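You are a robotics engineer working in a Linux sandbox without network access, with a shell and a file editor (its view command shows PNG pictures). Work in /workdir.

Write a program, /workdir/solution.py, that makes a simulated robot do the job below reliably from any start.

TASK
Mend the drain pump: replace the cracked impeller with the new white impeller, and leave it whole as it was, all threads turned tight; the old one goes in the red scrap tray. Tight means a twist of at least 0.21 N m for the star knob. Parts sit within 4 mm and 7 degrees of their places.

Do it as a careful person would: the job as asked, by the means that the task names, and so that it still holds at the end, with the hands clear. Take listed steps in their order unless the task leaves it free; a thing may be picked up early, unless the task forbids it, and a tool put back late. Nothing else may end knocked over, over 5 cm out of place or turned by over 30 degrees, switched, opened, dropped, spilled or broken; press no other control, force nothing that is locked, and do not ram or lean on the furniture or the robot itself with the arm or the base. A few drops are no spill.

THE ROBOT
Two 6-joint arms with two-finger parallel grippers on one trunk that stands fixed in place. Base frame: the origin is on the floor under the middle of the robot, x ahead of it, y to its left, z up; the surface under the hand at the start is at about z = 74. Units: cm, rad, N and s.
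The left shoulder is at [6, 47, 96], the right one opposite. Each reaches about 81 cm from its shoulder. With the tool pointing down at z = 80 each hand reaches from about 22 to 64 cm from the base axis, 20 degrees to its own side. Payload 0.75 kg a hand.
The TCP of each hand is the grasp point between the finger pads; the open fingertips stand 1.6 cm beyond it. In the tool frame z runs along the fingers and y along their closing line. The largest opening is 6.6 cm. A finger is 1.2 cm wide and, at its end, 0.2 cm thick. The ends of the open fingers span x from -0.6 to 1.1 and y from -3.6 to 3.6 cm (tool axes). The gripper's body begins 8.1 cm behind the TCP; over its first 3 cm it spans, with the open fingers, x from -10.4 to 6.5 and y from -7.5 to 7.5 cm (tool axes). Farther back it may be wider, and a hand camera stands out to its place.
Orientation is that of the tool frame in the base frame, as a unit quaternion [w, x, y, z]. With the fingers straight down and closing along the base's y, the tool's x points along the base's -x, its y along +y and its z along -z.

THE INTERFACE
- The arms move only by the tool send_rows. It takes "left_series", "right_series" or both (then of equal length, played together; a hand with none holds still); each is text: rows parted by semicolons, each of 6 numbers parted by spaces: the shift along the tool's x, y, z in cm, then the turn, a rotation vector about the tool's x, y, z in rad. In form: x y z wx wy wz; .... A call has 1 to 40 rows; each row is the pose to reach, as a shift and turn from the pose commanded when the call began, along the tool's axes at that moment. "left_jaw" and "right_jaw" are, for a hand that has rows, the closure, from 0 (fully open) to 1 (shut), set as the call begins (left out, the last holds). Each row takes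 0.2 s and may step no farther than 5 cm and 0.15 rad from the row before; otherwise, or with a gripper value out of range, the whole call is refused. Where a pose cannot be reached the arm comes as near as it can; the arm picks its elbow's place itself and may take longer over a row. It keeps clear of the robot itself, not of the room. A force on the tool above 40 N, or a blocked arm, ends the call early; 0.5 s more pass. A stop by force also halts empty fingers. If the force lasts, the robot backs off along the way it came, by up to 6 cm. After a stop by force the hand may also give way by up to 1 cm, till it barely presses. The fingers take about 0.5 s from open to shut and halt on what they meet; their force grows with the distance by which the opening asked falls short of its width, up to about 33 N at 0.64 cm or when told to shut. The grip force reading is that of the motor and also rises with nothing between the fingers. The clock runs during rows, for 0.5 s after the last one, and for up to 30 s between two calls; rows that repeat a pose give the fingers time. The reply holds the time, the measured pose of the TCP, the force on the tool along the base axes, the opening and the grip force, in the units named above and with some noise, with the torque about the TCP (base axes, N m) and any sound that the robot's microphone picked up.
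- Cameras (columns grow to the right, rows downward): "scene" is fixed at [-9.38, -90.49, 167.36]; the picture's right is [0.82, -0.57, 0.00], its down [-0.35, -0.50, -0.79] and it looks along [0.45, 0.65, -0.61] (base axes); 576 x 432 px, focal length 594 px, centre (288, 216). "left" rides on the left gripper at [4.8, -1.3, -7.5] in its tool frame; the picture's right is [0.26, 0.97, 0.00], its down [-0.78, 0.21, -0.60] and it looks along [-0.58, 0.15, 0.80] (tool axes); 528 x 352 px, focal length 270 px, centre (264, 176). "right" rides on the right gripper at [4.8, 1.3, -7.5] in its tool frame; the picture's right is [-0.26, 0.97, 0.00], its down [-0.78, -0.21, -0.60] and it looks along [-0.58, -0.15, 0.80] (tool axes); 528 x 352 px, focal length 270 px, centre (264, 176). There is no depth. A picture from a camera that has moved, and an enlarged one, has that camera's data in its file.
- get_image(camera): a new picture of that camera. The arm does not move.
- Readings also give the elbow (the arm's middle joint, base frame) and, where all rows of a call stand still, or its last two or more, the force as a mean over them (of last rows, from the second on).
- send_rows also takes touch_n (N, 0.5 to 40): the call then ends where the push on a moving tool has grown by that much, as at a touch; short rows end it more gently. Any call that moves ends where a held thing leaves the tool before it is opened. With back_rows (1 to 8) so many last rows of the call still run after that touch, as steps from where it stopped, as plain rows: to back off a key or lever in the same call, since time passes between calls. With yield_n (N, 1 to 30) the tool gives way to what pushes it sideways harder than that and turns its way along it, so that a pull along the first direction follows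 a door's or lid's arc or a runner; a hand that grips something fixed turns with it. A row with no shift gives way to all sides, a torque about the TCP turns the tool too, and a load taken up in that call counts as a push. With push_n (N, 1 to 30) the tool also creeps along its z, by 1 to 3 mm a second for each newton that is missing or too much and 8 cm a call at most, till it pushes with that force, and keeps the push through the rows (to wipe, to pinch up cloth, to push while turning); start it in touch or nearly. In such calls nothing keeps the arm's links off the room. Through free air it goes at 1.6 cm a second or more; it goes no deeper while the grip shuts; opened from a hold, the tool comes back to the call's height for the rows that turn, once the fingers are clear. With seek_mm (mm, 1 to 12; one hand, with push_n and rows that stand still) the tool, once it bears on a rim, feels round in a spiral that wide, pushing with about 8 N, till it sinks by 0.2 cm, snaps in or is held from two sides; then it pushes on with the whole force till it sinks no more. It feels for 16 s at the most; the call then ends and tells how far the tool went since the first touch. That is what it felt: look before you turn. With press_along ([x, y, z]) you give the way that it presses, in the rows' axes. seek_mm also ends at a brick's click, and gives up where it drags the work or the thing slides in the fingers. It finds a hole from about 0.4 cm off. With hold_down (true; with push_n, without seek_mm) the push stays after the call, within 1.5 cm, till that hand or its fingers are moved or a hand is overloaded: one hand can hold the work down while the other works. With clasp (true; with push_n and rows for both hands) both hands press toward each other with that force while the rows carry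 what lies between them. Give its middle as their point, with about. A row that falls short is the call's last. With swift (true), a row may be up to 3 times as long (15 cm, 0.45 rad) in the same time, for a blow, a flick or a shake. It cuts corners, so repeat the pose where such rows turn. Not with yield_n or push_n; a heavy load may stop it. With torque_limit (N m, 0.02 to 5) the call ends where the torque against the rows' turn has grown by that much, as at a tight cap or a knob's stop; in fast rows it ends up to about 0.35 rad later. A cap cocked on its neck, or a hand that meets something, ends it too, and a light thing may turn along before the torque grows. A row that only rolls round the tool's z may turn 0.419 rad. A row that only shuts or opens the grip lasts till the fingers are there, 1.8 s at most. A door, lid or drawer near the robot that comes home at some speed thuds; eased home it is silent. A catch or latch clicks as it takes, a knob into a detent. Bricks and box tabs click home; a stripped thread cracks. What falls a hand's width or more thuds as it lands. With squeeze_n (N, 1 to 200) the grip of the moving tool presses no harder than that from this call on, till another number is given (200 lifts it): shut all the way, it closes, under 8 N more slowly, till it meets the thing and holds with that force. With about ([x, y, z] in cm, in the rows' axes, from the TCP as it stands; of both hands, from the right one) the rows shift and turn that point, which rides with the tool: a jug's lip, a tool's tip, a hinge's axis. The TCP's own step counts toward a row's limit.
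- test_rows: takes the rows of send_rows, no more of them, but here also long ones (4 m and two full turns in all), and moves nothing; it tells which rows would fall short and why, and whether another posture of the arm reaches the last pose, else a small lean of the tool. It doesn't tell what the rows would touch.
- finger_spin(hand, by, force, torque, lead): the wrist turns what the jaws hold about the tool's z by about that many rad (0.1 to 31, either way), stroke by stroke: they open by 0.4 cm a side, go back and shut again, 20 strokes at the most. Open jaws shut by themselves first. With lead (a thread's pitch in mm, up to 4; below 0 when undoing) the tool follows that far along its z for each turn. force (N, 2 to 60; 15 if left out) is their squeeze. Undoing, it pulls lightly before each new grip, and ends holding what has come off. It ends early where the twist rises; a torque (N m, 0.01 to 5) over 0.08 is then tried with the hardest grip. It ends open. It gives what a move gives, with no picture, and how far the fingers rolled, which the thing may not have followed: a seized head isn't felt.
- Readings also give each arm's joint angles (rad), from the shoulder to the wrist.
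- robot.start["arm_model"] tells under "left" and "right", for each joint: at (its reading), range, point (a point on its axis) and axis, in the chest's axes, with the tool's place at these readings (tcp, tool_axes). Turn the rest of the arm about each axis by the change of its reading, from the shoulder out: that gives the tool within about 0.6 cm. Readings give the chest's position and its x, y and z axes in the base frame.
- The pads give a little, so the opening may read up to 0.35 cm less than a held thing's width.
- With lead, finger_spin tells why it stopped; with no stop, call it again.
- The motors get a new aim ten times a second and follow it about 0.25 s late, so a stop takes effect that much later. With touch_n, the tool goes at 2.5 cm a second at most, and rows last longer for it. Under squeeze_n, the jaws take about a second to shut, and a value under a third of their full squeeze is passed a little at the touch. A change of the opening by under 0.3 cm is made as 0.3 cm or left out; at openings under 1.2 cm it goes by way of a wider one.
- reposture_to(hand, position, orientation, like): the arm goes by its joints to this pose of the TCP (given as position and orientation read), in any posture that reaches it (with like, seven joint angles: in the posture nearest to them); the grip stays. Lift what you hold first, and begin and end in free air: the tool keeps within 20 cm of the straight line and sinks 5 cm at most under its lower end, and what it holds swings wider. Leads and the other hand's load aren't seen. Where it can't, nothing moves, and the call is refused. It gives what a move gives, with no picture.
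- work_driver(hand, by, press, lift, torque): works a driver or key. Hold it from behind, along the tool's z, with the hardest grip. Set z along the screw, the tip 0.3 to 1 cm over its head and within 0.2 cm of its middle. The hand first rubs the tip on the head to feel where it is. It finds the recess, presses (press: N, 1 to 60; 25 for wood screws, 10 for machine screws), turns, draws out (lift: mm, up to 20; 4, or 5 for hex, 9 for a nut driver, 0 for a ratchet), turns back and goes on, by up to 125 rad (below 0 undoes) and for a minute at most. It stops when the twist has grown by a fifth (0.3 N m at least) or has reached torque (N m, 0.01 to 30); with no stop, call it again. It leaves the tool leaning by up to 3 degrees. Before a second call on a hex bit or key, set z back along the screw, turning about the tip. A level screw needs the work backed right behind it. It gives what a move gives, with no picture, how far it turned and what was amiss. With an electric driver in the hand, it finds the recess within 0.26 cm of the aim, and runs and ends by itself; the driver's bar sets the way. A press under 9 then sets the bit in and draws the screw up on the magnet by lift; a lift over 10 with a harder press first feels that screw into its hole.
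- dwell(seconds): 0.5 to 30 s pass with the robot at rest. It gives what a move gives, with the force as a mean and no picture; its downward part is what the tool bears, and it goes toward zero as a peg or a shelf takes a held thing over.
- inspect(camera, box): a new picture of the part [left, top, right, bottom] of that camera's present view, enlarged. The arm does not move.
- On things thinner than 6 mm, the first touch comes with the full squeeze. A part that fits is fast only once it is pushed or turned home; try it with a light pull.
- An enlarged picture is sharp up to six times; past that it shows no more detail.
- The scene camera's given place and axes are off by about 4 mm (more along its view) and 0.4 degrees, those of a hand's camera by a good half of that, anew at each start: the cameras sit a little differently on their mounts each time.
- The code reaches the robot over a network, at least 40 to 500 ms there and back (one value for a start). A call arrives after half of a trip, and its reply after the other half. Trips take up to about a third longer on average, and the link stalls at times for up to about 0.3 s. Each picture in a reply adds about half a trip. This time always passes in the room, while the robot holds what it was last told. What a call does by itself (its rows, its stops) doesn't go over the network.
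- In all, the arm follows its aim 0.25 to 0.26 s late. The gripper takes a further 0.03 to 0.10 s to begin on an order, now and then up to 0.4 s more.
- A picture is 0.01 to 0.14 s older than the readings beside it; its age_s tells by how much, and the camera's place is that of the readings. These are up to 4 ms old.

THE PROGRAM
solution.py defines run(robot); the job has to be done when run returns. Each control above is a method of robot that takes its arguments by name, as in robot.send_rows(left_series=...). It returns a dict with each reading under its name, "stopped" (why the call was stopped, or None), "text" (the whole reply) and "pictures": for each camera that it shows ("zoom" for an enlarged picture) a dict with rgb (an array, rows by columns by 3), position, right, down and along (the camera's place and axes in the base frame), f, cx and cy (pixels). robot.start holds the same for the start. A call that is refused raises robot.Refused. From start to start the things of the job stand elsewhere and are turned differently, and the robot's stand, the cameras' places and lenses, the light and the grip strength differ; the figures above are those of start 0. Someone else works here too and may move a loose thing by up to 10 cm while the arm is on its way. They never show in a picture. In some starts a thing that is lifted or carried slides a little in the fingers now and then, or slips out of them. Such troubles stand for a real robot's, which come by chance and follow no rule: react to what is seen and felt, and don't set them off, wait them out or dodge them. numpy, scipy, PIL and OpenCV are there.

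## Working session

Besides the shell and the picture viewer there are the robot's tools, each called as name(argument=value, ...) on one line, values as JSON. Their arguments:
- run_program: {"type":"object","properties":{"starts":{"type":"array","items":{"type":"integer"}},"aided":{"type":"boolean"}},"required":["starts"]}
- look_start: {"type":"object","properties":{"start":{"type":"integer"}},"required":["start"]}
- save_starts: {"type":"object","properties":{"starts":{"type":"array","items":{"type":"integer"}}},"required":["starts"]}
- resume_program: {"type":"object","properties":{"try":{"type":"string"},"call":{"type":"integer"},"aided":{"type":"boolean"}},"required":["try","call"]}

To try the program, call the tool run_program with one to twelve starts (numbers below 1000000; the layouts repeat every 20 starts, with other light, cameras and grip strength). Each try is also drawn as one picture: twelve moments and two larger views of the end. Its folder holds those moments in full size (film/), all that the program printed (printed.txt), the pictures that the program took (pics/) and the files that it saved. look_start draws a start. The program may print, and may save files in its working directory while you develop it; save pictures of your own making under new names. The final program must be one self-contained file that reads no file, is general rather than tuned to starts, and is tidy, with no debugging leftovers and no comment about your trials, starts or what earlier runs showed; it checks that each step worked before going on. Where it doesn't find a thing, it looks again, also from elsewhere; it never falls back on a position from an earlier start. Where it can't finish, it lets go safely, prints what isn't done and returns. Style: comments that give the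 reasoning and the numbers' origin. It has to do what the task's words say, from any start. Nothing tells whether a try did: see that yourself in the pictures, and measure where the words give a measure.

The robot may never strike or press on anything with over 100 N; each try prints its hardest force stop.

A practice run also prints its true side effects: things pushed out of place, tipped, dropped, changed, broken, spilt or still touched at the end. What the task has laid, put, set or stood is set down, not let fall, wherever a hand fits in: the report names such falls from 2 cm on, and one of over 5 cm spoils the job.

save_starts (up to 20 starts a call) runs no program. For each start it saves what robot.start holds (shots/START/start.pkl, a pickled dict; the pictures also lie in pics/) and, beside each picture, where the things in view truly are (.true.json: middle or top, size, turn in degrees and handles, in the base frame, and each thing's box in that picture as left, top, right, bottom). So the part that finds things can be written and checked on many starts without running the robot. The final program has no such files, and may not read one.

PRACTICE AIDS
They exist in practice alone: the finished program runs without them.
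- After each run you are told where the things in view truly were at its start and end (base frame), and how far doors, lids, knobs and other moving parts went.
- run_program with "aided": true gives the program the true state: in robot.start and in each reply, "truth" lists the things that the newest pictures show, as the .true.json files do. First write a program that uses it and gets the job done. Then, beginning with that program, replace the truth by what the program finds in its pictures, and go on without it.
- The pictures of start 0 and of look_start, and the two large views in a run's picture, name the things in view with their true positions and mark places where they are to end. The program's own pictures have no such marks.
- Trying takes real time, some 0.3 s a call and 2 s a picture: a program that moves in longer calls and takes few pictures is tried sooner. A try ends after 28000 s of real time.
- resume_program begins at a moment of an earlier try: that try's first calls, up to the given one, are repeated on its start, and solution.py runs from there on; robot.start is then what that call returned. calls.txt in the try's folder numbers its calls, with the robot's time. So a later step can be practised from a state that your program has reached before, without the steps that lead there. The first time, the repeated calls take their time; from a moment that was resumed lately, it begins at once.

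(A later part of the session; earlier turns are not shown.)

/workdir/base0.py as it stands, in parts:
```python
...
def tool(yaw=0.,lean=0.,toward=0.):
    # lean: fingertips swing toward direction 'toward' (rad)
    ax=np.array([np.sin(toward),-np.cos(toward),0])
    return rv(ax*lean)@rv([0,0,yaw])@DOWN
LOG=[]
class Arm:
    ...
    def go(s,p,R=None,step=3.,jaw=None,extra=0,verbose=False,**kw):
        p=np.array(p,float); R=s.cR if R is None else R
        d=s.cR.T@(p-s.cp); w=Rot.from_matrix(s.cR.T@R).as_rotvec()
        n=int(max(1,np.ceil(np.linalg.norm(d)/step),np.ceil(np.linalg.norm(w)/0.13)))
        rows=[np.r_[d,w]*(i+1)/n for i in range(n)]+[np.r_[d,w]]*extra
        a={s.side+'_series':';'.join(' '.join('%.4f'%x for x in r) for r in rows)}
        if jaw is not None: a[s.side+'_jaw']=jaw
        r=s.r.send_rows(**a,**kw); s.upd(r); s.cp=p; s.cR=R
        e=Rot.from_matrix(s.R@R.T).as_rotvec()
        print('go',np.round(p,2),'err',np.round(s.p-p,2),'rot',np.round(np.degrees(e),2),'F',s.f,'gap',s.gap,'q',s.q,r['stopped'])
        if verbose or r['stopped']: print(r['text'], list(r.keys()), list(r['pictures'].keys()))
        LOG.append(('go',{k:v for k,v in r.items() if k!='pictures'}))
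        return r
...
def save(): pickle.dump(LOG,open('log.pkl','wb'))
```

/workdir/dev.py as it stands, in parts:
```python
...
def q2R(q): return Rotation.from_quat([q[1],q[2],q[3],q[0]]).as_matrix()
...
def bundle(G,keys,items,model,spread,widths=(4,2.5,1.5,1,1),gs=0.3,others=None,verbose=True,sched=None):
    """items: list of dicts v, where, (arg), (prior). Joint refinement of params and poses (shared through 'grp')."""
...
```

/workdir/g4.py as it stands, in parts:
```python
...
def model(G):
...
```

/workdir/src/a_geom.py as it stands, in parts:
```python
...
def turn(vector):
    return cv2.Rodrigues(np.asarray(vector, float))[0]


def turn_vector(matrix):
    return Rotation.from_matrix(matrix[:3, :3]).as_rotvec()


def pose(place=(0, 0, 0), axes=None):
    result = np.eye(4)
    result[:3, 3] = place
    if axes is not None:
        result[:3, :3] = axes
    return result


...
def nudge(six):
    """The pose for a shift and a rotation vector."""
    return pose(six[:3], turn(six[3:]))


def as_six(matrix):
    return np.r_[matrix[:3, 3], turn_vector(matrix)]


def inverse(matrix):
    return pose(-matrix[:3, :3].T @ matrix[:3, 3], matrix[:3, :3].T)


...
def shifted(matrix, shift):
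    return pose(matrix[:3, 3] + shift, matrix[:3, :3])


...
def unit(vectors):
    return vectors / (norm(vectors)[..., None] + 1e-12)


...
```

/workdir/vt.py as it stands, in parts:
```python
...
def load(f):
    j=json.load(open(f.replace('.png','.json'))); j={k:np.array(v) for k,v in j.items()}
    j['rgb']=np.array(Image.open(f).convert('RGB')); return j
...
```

View /workdir/m0.png

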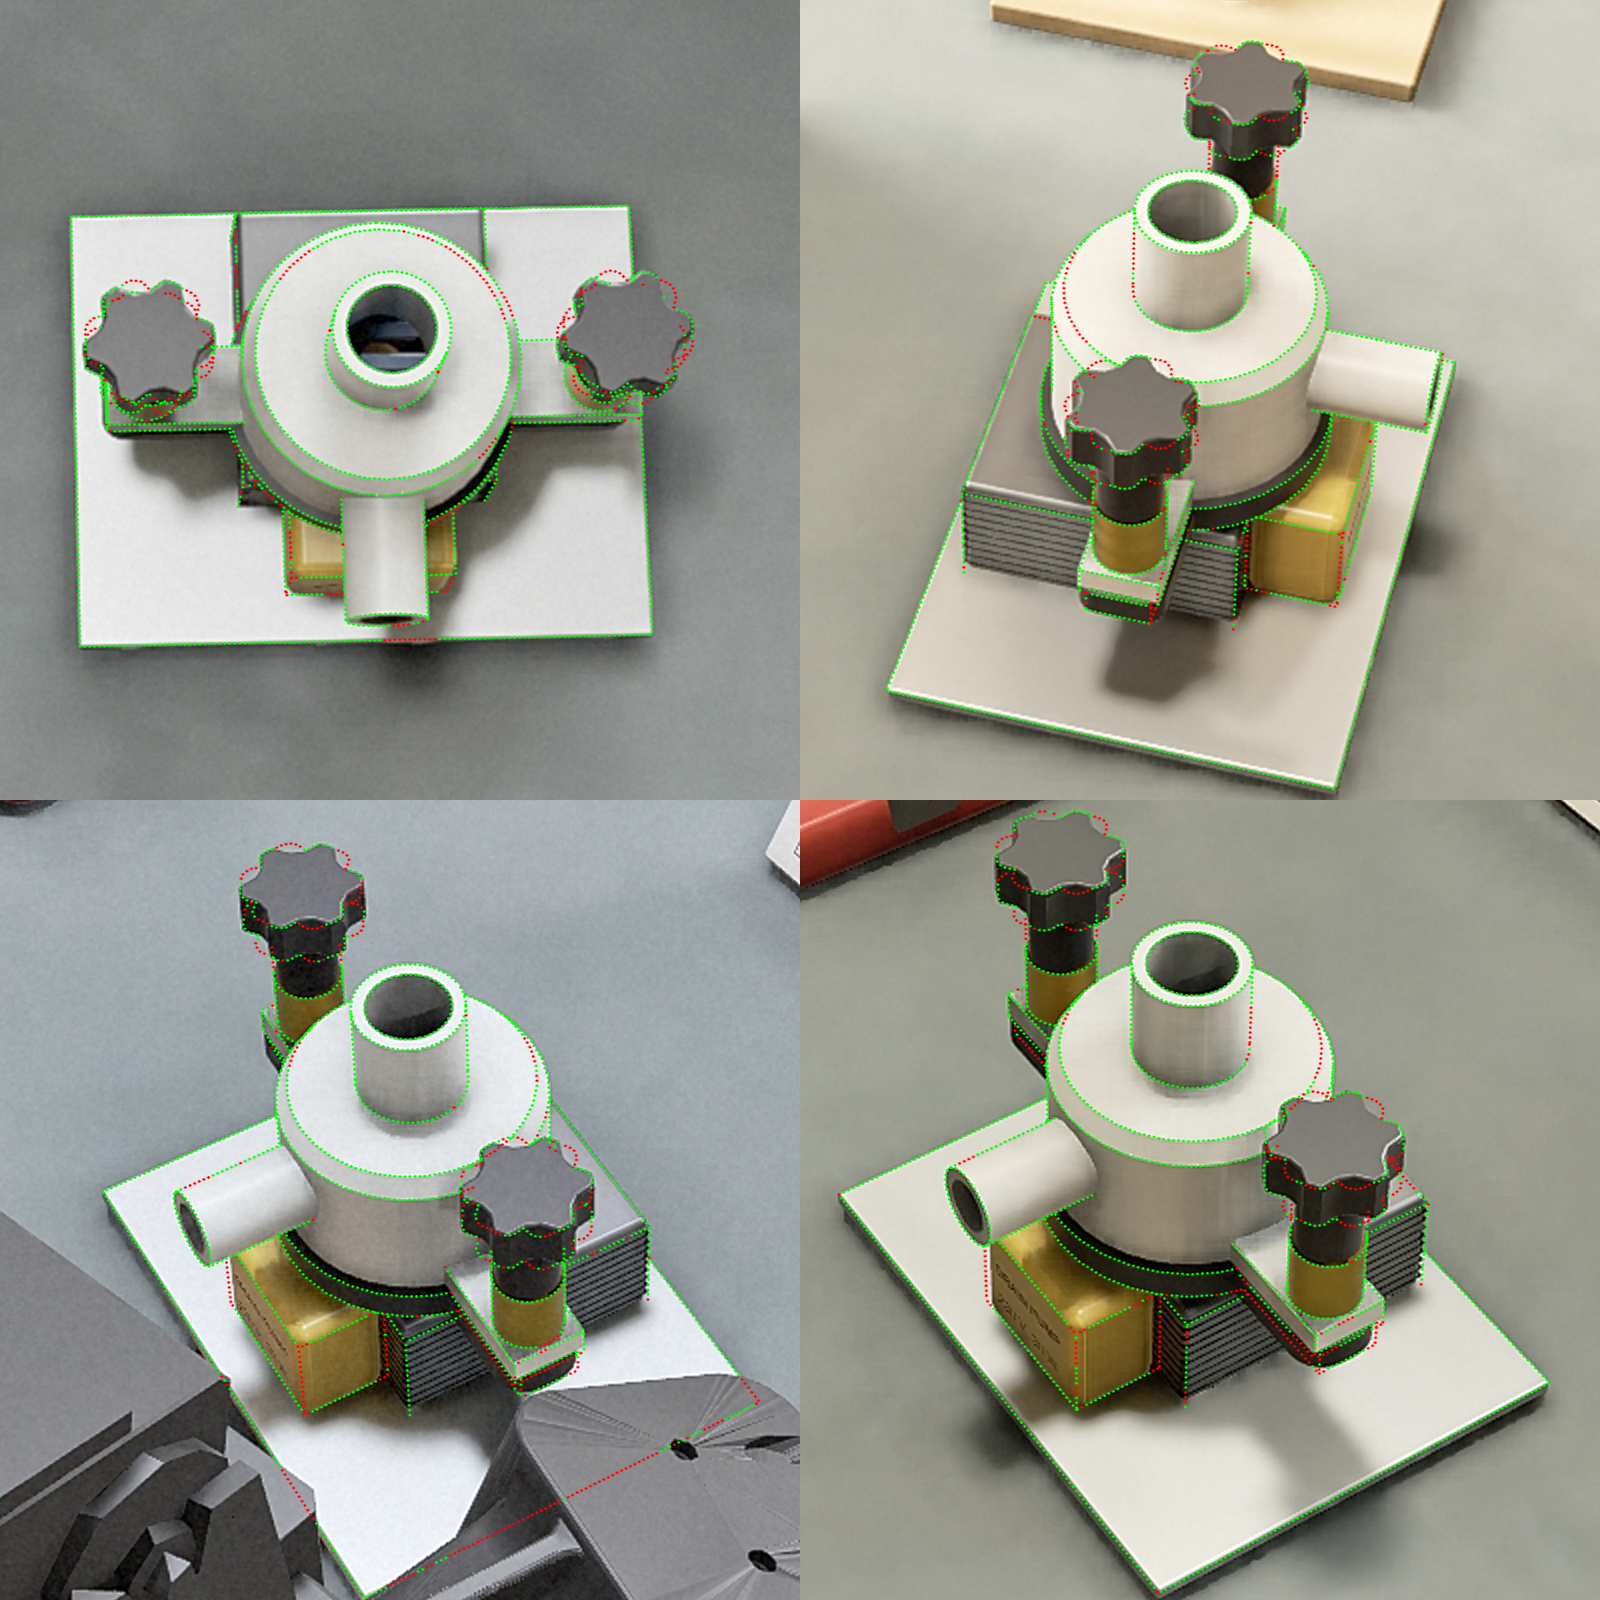

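```bash
cd /workdir; export OMP_NUM_THREADS=1 OPENBLAS_NUM_THREADS=1; cat > g5.py <<'E'
from dev import *
from g4 import model
G=pickle.load(open('G.pkl','rb'))
G.update(r0=1.65,r1=1.62,r2=1.45,r3=1.33,r4=1.28,ky1=0.78,ky2=0.78,cz0=0.6,pt=0.58,ez0=5.3)
items=pickle.load(open('items.pkl','rb'))
for it in items:
    it['where']=it['v'].fit(model(G),it['where'],[1,1,1,.05,.05,.05]).where
G=bundle(G,'r0 r1 r2 r3 r4 ky1 ky2 kz2 kz3 kr kr2 kz1 kz0'.split(),items[::3],model,[1,1,1,.02,.02,.02],widths=(4,3,2,2,1.5,1.5,1,1),gs=0.1)
pickle.dump(G,open('G2.pkl','wb'))
out=[]
for it in items:
    f=it['v'].fit(model(G),it['where'],[1,1,1,.05,.05,.05],widths=(2,1.5,1,1)); out.append(dict({k:v for k,v in it.items() if k!='v'},where=f.where,info=f.information,share=f.share))
pickle.dump(out,open('fits.pkl','wb'))
for it in out[::3]:
    true=pose(it['P'])@inverse(it['where'])@it['W']
    e=true[:3,3]-it['T'][:3,3]; r=np.degrees(turn_vector(true[:3,:3]@it['T'][:3,:3].T))
    print(it['s'],np.round(e,2),np.round(r,2),np.round(it['q'],2),'%.2f'%it['share'])
print(np.sqrt(np.diag(np.linalg.inv(it['info']))))
E
time python3 g5.py
```

```text
4 share 0.741 max step 0.130
3 share 0.787 max step 0.039
2 share 0.812 max step 0.026
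2 share 0.818 max step 0.017
1.5 share 0.825 max step 0.004
1.5 share 0.825 max step 0.006
1 share 0.834 max step 0.003
1 share 0.833 max step 0.003
r0=1.556, r1=1.563, r2=1.398, r3=1.247, r4=1.208, ky1=0.654, ky2=0.656, kz2=9.842, kz3=11.036, kr=0.860, kr2=0.894, kz1=7.741?, kz0=5.827?
16 [ 0.14 -0.28  0.15] [ 1.87  3.23 -0.83] [ 0.66  0.66  0.    1.05 -0.01  1.44  0.15] 0.79
16 [ 0.09 -0.32  0.19] [ 1.71  3.33 -1.02] [ 0.68  0.63  0.    1.06 -0.01  1.45  0.39] 0.82
16 [ 0.05 -0.3   0.17] [ 1.61  3.32 -0.73] [ 0.65  0.64  0.    1.12 -0.    1.4  -0.09] 0.81
16 [ 0.04 -0.28  0.11] [ 1.51  3.13 -0.48] [ 0.63  0.52  0.    1.1  -0.    1.52 -0.49] 0.78
16 [ 0.11 -0.26  0.13] [ 1.47  3.12 -0.7 ] [ 0.61  0.64  0.    1.07  0.    1.43 -0.55] 0.81
16 [ 0.07 -0.42  0.11] [ 1.91  3.2  -0.83] [ 0.71  0.69  0.    0.99 -0.01  1.47  1.16] 0.79
16 [ 0.02 -0.27  0.12] [ 1.62  3.09 -0.41] [ 0.61  0.56  0.    1.03 -0.    1.55 -0.7 ] 0.77
16 [ 0.05 -0.28  0.08] [ 1.73  3.42 -0.78] [ 0.68  0.57  0.    1.02 -0.02  1.56  0.26] 0.80
16 [ 0.07 -0.32  0.1 ] [ 1.53  3.2  -0.51] [ 0.66  0.55  0.    1.09 -0.    1.51 -0.04] 0.82
16 [ 0.03 -0.18  0.12] [ 1.69  3.21 -0.54] [ 0.62  0.54  0.    1.09 -0.01  1.51 -0.64] 0.79
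7 [0.12 0.14 0.04] [1.3  0.33 3.58] [0.73 0.83 0.   0.74 0.01 1.58 0.22] 0.84
7 [0.05 0.11 0.  ] [1.29 0.67 3.6 ] [0.74 0.81 0.   0.74 0.   1.6  0.45] 0.85
7 [ 0.05  0.11 -0.03] [1.32 0.41 3.66] [ 0.73  0.78  0.    0.85  0.    1.52 -0.02] 0.85
7 [0.03 0.16 0.02] [1.26 0.31 3.77] [ 0.7   0.66  0.    0.86  0.01  1.62 -0.42] 0.80
7 [ 0.06  0.12 -0.01] [1.08 0.33 3.77] [ 0.69  0.8   0.    0.78  0.01  1.56 -0.48] 0.84
7 [ 0.08  0.08 -0.06] [1.59 0.71 3.43] [0.78 0.89 0.   0.62 0.   1.64 1.22] 0.83
7 [ 0.08  0.16 -0.03] [1.19 0.32 3.88] [ 0.69  0.73  0.    0.75  0.    1.68 -0.62] 0.78
7 [0.04 0.17 0.03] [1.37 0.8  3.42] [ 0.75  0.74  0.    0.71 -0.    1.7   0.33] 0.86
7 [ 0.07  0.13 -0.04] [1.19 0.31 3.64] [0.74 0.71 0.   0.81 0.   1.62 0.03] 0.85
7 [ 0.    0.19 -0.04] [1.31 0.47 3.83] [ 0.69  0.7   0.    0.82 -0.    1.63 -0.56] 0.82
14 [ 0.23 -0.2  -0.17] [-2.59 -0.19 -2.03] [0.73 0.83 0.   0.73 0.01 1.58 0.22] 0.85
14 [ 0.25 -0.23 -0.18] [-2.57 -0.2  -2.17] [0.74 0.8  0.   0.75 0.   1.59 0.45] 0.88
14 [ 0.23 -0.23 -0.18] [-2.52 -0.24 -2.01] [ 0.73  0.78  0.    0.85  0.01  1.52 -0.02] 0.86
14 [ 0.24 -0.19 -0.15] [-2.75 -0.2  -2.18] [ 0.7   0.66  0.    0.86  0.01  1.62 -0.42] 0.87
14 [ 0.17 -0.2  -0.18] [-2.73 -0.2  -1.99] [ 0.69  0.8   0.    0.79  0.01  1.56 -0.48] 0.86
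14 [ 0.22 -0.3  -0.17] [-2.42 -0.37 -2.23] [0.77 0.88 0.   0.63 0.   1.64 1.22] 0.83
14 [ 0.19 -0.16 -0.16] [-2.85 -0.11 -2.21] [ 0.68  0.73  0.    0.74  0.01  1.68 -0.62] 0.85
14 [ 0.29 -0.21 -0.17] [-2.59 -0.23 -2.43] [ 0.75  0.73  0.    0.72 -0.    1.69  0.34] 0.88
14 [ 0.25 -0.21 -0.19] [-2.61 -0.22 -2.16] [0.74 0.71 0.   0.81 0.01 1.63 0.03] 0.89
14 [ 0.22 -0.16 -0.16] [-2.81 -0.11 -2.24] [ 0.68  0.7   0.    0.82  0.    1.63 -0.57] 0.85
19 [ 0.3  -0.18 -0.17] [-3.21  0.43  2.83] [0.66 0.66 0.   1.04 0.   1.45 0.14] 0.84
19 [ 0.32 -0.24 -0.16] [-3.18  0.41  2.77] [0.67 0.64 0.   1.05 0.   1.46 0.38] 0.84
19 [ 0.28 -0.22 -0.16] [-3.21  0.38  3.09] [ 0.65  0.63  0.    1.12  0.    1.39 -0.09] 0.85
19 [ 0.29 -0.2  -0.12] [-3.28  0.33  2.66] [ 0.63  0.52  0.    1.11  0.    1.52 -0.49] 0.83
19 [ 0.23 -0.2  -0.16] [-3.22  0.34  2.93] [ 0.62  0.65  0.    1.07  0.    1.44 -0.55] 0.83
19 [ 0.31 -0.31 -0.18] [-3.02  0.27  2.67] [ 0.7   0.69  0.    0.99 -0.    1.47  1.16] 0.82
19 [ 0.25 -0.19 -0.15] [-3.35  0.37  2.64] [ 0.61  0.57  0.    1.02  0.    1.56 -0.7 ] 0.84
19 [ 0.32 -0.21 -0.17] [-3.19  0.48  2.56] [ 0.68  0.56  0.    1.02 -0.    1.56  0.26] 0.85
19 [ 0.3  -0.23 -0.15] [-3.31  0.22  2.6 ] [ 0.66  0.55  0.    1.09  0.    1.51 -0.04] 0.87
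19 [ 0.26 -0.19 -0.13] [-3.29  0.35  2.69] [ 0.61  0.55  0.    1.08 -0.    1.52 -0.64] 0.83
[0.017 0.018 0.036 0.002 0.002 0.002]
real	0m33.888s
user	0m33.102s
sys	0m0.764s
```

```bash
cd /workdir; export OMP_NUM_THREADS=1 OPENBLAS_NUM_THREADS=1; cat > k1.py <<'E'
from dev import *
from scipy.optimize import least_squares
F=pickle.load(open('fits.pkl','rb'))
def FK(am,q):
    M=np.eye(4)
    for j in range(7):
        if j==2: continue
        p=np.array(am['point'][j]); R=turn(unit(np.array(am['axis'][j]))*(q[j]-am['at'][j])); M=M@pose(p-R@p,R)
    return pose([0,0,96])@M@pose(am['tcp'],Rotation.from_matrix(np.array(am['tool_axes']).T).as_matrix())
J=[0,1,3,4,5,6]
for s in (16,7,14,19):
    am=pickle.load(open(f'shots/{s}/start.pkl','rb'))['arm_model']['right']
    its=[f for f in F if f['s']==s]
    print('FK vs read',np.array([as_six(inverse(FK(am,f['q']))@f['T']) for f in its]).std(0),np.array([as_six(inverse(FK(am,f['q']))@f['T']) for f in its]).mean(0))
    def mA(x,f): return pose(f['T'][:3,3]+x[:3],turn(x[3:6])@f['T'][:3,:3])
    def mB(x,f):
        q=f['q'].copy(); q[J]+=x[:6]; return FK(am,q)@inverse(FK(am,f['q']))@f['T']
    def mC(x,f): return shifted(mB(x,f),x[6:9])
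    def mD(x,f): return pose(f['T'][:3,3]+x[:3],f['T'][:3,:3]@turn(x[3:6]))
    def mE(x,f):
        T=mB(x[6:],f); return pose(T[:3,3]+x[:3],turn(x[3:6])@T[:3,:3])
    for name,m,n in (('A',mA,6),('B',mB,6),('C',mC,9),('E',mE,12)):
        def res(x,raw=False):
            r=[]
            for f in its:
                true=pose(f['P'])@inverse(f['where'])@f['W']@nudge(x[-6:]); T=m(x,f)
                r.append(np.r_[true[:3,3]-T[:3,3],turn_vector(true[:3,:3]@T[:3,:3].T)*15])
            r=np.array(r)
            return r if raw else np.r_[r.ravel(),x[-6:-3]*0.3,x[-3:]*10,x[:-6]*0.01]
        o=least_squares(res,np.zeros(n+6)); r=res(o.x,True)
        print(s,name,'rms cm',r.std(0)[:3],'deg',np.degrees(r.std(0)[3:]/15),'x',o.x[:-6],'mount',o.x[-6:])
E
python3 k1.py
```

```text
FK vs read [0.022 0.036 0.036 0.001 0.001 0.001] [ 0.012  0.004  0.015 -0.     0.     0.   ]
16 A rms cm [0.084 0.171 0.192] deg [0.359 0.163 0.503] x [-0.043 -0.521  0.568  0.034  0.055 -0.052] mount [ 0.178 -0.018 -0.557 -0.003 -0.004  0.032]
16 B rms cm [0.061 0.069 0.042] deg [0.134 0.153 0.153] x [-0.025  0.003 -0.012  0.054  0.03  -0.016] mount [ 0.147  0.057 -0.121  0.004 -0.007  0.   ]
16 C rms cm [0.039 0.044 0.036] deg [0.109 0.118 0.157] x [-0.019 -0.005  0.005  0.054  0.024 -0.01   0.526 -0.066  0.139] mount [ 0.078  0.019 -0.155  0.004 -0.005  0.   ]
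16 E rms cm [0.035 0.045 0.031] deg [0.1   0.107 0.152] x [ 0.515  0.016  0.28   0.008 -0.001 -0.    -0.019 -0.002  0.005  0.05   0.026 -0.01 ] mount [ 0.079  0.013 -0.13   0.002 -0.005 -0.   ]
FK vs read [0.029 0.026 0.042 0.001 0.001 0.001] [ 0.005  0.004 -0.001 -0.     0.    -0.   ]
7 A rms cm [0.065 0.081 0.095] deg [0.174 0.272 0.303] x [-0.008  0.016 -0.158  0.024  0.011 -0.006] mount [ 0.097 -0.033  0.146 -0.004 -0.001  0.065]
7 B rms cm [0.044 0.041 0.039] deg [0.129 0.129 0.125] x [-0.008 -0.007  0.011  0.025 -0.013 -0.07 ] mount [ 0.06  -0.005 -0.06  -0.002 -0.003  0.   ]
7 C rms cm [0.046 0.038 0.03 ] deg [0.132 0.129 0.128] x [-0.009 -0.004  0.011  0.025 -0.017 -0.072 -0.122  0.021  0.225] mount [ 0.07   0.005 -0.143 -0.002 -0.003  0.   ]
7 E rms cm [0.046 0.034 0.029] deg [0.116 0.13  0.127] x [-0.121  0.104  0.449  0.002 -0.008  0.003 -0.011  0.     0.011  0.027 -0.015 -0.071] mount [ 0.061  0.007 -0.118 -0.001 -0.004  0.   ]
FK vs read [0.026 0.029 0.042 0.001 0.001 0.001] [-0.007 -0.002 -0.003 -0.     0.    -0.   ]
14 A rms cm [0.117 0.046 0.124] deg [0.137 0.299 0.385] x [ 0.104 -0.156  0.271 -0.046 -0.008  0.019] mount [ 0.056  0.077 -0.466  0.005 -0.004 -0.052]
14 B rms cm [0.059 0.064 0.051] deg [0.121 0.1   0.079] x [ 0.008  0.013 -0.016 -0.036  0.024  0.044] mount [ 0.16   0.012  0.004 -0.    -0.007 -0.   ]
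14 C rms cm [0.016 0.015 0.016] deg [0.08  0.067 0.057] x [ 0.011  0.004  0.001 -0.036  0.02   0.048  0.429  0.151  0.202] mount [ 0.062  0.004 -0.099  0.    -0.003  0.   ]
14 E rms cm [0.016 0.015 0.016] deg [0.073 0.067 0.058] x [ 0.371  0.197  0.149 -0.001  0.001  0.003  0.009  0.003  0.001 -0.036  0.02   0.049] mount [ 0.065  0.008 -0.102  0.    -0.003  0.   ]
FK vs read [0.029 0.029 0.03  0.001 0.001 0.001] [0.014 0.002 0.011 0.    0.    0.   ]
19 A rms cm [0.14  0.046 0.13 ] deg [0.265 0.28  0.462] x [ 0.143 -0.133  0.415 -0.058 -0.     0.042] mount [ 0.038  0.088 -0.627  0.004 -0.003  0.01 ]
19 B rms cm [0.073 0.077 0.068] deg [0.101 0.104 0.118] x [ 0.009  0.021 -0.028 -0.039  0.038 -0.036] mount [ 0.154  0.034 -0.003 -0.002 -0.008  0.   ]
19 C rms cm [0.016 0.021 0.016] deg [0.062 0.074 0.072] x [ 0.011  0.006 -0.001 -0.04   0.03  -0.034  0.558  0.302  0.176] mount [ 0.053  0.001 -0.062 -0.002 -0.004  0.   ]
19 E rms cm [0.015 0.021 0.016] deg [0.053 0.068 0.077] x [ 0.504  0.341  0.113 -0.003  0.001  0.003  0.009  0.005 -0.001 -0.038  0.029 -0.033] mount [ 0.055  0.008 -0.072 -0.001 -0.004  0.   ]
```

```bash
cd /workdir; sed -i "s/^        print('go',/        if verbose: print('go',/; s/LOG.append(('go',{k:v for k,v in r.items() if k!='pictures'}))/LOG.append(('go',{k:v for k,v in r.items() if k!='pictures'},p.copy(),R.copy()))/" base0.py; cat base0.py > solution.py; cat >> solution.py <<'E'
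def run(robot):
    A=Arm(robot,'right')
    LOG.append(('start',{k:v for k,v in robot.start.items() if k!='pictures'}))
    def dw(t):
        r=robot.dwell(seconds=t); LOG.append(('dwell',{k:v for k,v in r.items() if k!='pictures'},A.cp.copy(),A.cR.copy()))
    p=np.array([47,-14,92.])
    A.go(p+[0,0,3],tool(0.7)); A.go(p)
    for t in (0.5,1,3,10): dw(t)
    for ax in (2,0,1):
        for sg in (1,-1,-1,1):
            for k in range(5):
                d=np.zeros(3); d[ax]=0.2*sg; A.go(A.cp+d)
    A.go(p+[2,2,0])
    for t in (0.5,1,3,10): dw(t)
    A.go(p+[-5,-15,-8])
    for t in (0.5,1,3,10): dw(t)
    rng=np.random.default_rng(0)
    for k in range(30):
        A.go(p+[-3,-10,-2]+rng.uniform(-1,1,3)*[3,3,3],tool(0.7+rng.uniform(-.2,.2),rng.uniform(0,.1),rng.uniform(0,6)),extra=k%2*2)
    save()
E
```

```text
(no output)
```

run_program(starts=[19,7])

```text
start 19: the program ran to its end; ended at 137 s after 106 calls; force stops 0; side effects: none; picture: runs/005_start19/film.png
truly, at the start (base frame, cm): pump motor middle [49.0, -14.0, 77.5], turned -90.0 degrees; pump housing middle [47.6, -14.0, 82.6], turned -90.0 degrees; white impeller middle [53.0, -35.5, 75.8], turned -90.0 degrees; star knob middle [49.0, -8.3, 82.5], turned -90.0 degrees; star knob middle [49.0, -19.7, 82.5], turned -90.0 degrees; scrap top [53.0, 11.0, 74.4], turned -90.0 degrees; red scrap tray middle [53.0, 11.0, 75.2], turned -90.0 degrees; spares board middle [53.0, -39.0, 75.1], turned -90.0 degrees
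truly, at the end (base frame, cm): pump motor middle [49.0, -14.0, 77.5], turned -90.0 degrees; pump housing middle [47.6, -14.0, 82.6], turned -90.0 degrees; white impeller middle [53.0, -35.5, 75.8], turned -90.0 degrees; star knob middle [49.0, -8.3, 82.5], turned -90.0 degrees; star knob middle [49.0, -19.7, 82.5], turned -90.0 degrees; scrap top [53.0, 11.0, 74.4], turned -90.0 degrees; spares board middle [53.0, -39.0, 75.1], turned -90.0 degrees; drain pump leaflet middle [78.9, -15.4, 87.3], turned -87.0 degrees; red scrap tray middle [53.0, 11.0, 75.2], turned -90.0 degrees

start 7: the program ran to its end; ended at 181 s after 106 calls; force stops 0; side effects: none; picture: runs/005_start7/film.png
truly, at the start (base frame, cm): pump motor middle [49.0, -9.0, 77.5], turned -90.0 degrees; pump housing middle [47.6, -9.0, 82.6], turned -90.0 degrees; white impeller middle [53.0, -30.9, 75.8], turned -91.0 degrees; star knob middle [49.0, -3.3, 82.5], turned -90.0 degrees; star knob middle [49.0, -14.7, 82.5], turned -90.0 degrees; scrap top [53.0, 16.0, 74.4], turned -90.0 degrees; red scrap tray middle [53.0, 16.0, 75.2], turned -90.0 degrees
truly, at the end (base frame, cm): pump motor middle [49.0, -9.0, 77.5], turned -90.0 degrees; pump housing middle [47.6, -9.0, 82.6], turned -90.0 degrees; white impeller middle [53.0, -30.9, 75.8], turned -91.0 degrees; star knob middle [49.0, -3.3, 82.5], turned -90.0 degrees; star knob middle [49.0, -14.7, 82.5], turned -90.0 degrees; scrap top [53.0, 16.0, 74.4], turned -90.0 degrees; spares board middle [52.9, -34.4, 75.1], turned -91.0 degrees; drain pump leaflet middle [77.7, -2.1, 87.3], turned -96.0 degrees; red scrap tray middle [53.0, 16.0, 75.2], turned -90.0 degrees
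```

```bash
cd /workdir; export OMP_NUM_THREADS=1 OPENBLAS_NUM_THREADS=1; python3 -c "import matplotlib" ; cat >> dev.py <<'E'
JJ=[0,1,3,4,5,6]
def FKm(am,q):
    M=np.eye(4)
    for k,j in enumerate(JJ):
        p=np.array(am['point'][j]); R=turn(unit(np.array(am['axis'][j]))*(q[k]-am['at'][j])); M=M@pose(p-R@p,R)
    return pose([0,0,96])@M@pose(am['tcp'],Rotation.from_matrix(np.array(am['tool_axes']).T).as_matrix())
def IKm(am,T,q):
    q=np.array(q,float)
    for _ in range(8):
        T0=FKm(am,q); e=as_six(inverse(T0)@T)
        J=np.array([as_six(inverse(T0)@FKm(am,q+1e-5*np.eye(6)[k]))/1e-5 for k in range(6)]).T
        q=q+np.linalg.solve(J,e)
    return q
def plot(series,out='/workdir/m0.png',W=1400,H=170):
    ims=[]
    for name,ys in series:
        im=np.full((H,W,3),255,np.uint8); lo=min(np.min(y) for y in ys); hi=max(np.max(y) for y in ys)+1e-9
        for y,c in zip(ys,[(255,0,0),(0,0,255),(0,150,0),(0,0,0)]):
            pts=np.c_[np.linspace(5,W-5,len(y)),H-8-(np.array(y)-lo)/(hi-lo)*(H-16)].astype(np.int32)
            cv2.polylines(im,[pts],False,c,1,cv2.LINE_AA)
            for p in pts: cv2.circle(im,tuple(int(a) for a in p),2,c,-1)
        cv2.putText(im,f'{name} [{lo:.3f},{hi:.3f}]',(5,14),0,0.5,(0,0,0)); im[-1]=0; ims.append(im)
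    Image.fromarray(np.vstack(ims)).save(out)
E
cat > k2.py <<'E'
from dev import *
L=pickle.load(open('runs/005_start19/log.pkl','rb')); am=L[0][1]['arm_model']['right']
Q=[];C=[];Q2=[]
for l in L[1:]:
    r=l[1]; q=np.array(r['right_joint angles'])[JJ]; Q.append(q); C.append(IKm(am,pose(l[2],l[3]),q)); Q2.append(IKm(am,pose(r['right_position'],q2R(r['right_orientation'])),q))
Q=np.array(Q);C=np.array(C); print((np.array(Q2)-Q).std(0))
for i in list(range(1,6))+list(range(66,76)): print(L[i+1][0],L[i+1][1]['time'],np.round((C[i]-Q[i])*1000,1),np.array(L[i+1][1]['right_position'])-L[i+1][2])
plot([(f'j{k}',[C[1:66,k],Q[1:66,k]]) for k in range(6)])
for k in range(6):
    d=np.diff(Q[:,k])[76:]; e=(C-Q)[77:,k]*1000
    print(k,'up',np.round(e[d>0.004]).astype(int),'down',np.round(e[d<-0.004]).astype(int))
E
python3 k2.py
```

```text
[0.001 0.001 0.001 0.001 0.001 0.001]
go 3.1 [ -3.3  -1.8  24.1  -2.1 -15.7  -4. ] [0.06 0.33 0.57]
dwell 4.2 [ -3.3  -3.8  19.1  -2.1 -12.7  -4. ] [0.01 0.27 0.39]
dwell 5.7 [ -3.3  -3.8  17.1  -2.1 -12.7  -4. ] [0.01 0.25 0.35]
dwell 9.2 [ -3.3  -3.8  17.1  -2.1 -12.7  -2. ] [-0.01  0.23  0.28]
dwell 19.8 [ -1.3  -5.8  14.1  -2.1 -10.7  -2. ] [-0.04  0.15  0.12]
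go 66.3 [ 8.1  0.8 -4.6 -2.1 -3.7  8.4] [ 0.09 -0.41 -0.14]
dwell 67.4 [ 8.1 -3.2  3.4 -2.1 -8.7  8.4] [ 0.16 -0.35 -0.08]
dwell 68.9 [ 8.1 -4.2  5.4 -2.1 -8.7  8.4] [ 0.17 -0.33 -0.08]
dwell 72.5 [ 6.1 -4.2  7.4 -2.1 -8.7  8.4] [ 0.18 -0.3  -0.09]
dwell 83.0 [ 6.1 -6.2 10.4 -2.1 -8.7  6.4] [ 0.2  -0.19 -0.08]
go 85.0 [ -4.4 -20.9  18.3  -5.3 -11.   -1. ] [ 0.1   0.3  -0.38]
dwell 86.0 [ -4.4 -18.9  15.3  -5.3  -7.   -1. ] [ 0.05  0.27 -0.4 ]
dwell 87.6 [ -4.4 -16.9  13.3  -5.3  -7.   -1. ] [ 0.03  0.31 -0.36]
dwell 91.1 [ -4.4 -16.9  13.3  -5.3  -7.   -1. ] [ 0.    0.28 -0.35]
dwell 101.7 [ -2.4 -13.9   9.3  -5.3  -7.    0. ] [-0.04  0.22 -0.33]
0 up [ 4  0  5  1  0  4  4  3  4 -1  0  1  1] down [-3 -2 -5  0 -2 -2 -1 -5 -5 -3 -2 -3 -3 -5]
1 up [ 7  8 11 -2  6  3  4  5  4  7  6  8  4  7  4] down [-18 -18 -21 -19 -17 -17 -21 -17 -20 -17]
2 up [13 12 12 11  5 10  8 16  8 11  6  9  6] down [ -6 -11 -11  -6 -16 -10 -15 -11  -3  -4  -8  -6 -11 -13   4  -6]
3 up [-2  0 -1 -4 -3 -4 -3  3 -4  2 -2 -3  4  1  2] down [-2 -7 -3 -2 -2 -7 -1 -5 -5 -4 -5]
4 up [ 1  2  2 -3  5 -1  0  0  3 -3  3  4  2  3 -4] down [ -7  -7  -7  -8  -3 -10  -7  -6 -10  -1  -2  -2]
5 up [ 7  4  2  8  8  6  6  9  5 11  9  6  5  3  8  3  7] down [ -3  -8   1  -8  -5  -7  -1  -7 -11 -10  -3  -7]Traceback (most recent call last):
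  File "<string>", line 1, in <module>
    import matplotlib
ModuleNotFoundError: No module named 'matplotlib'
```

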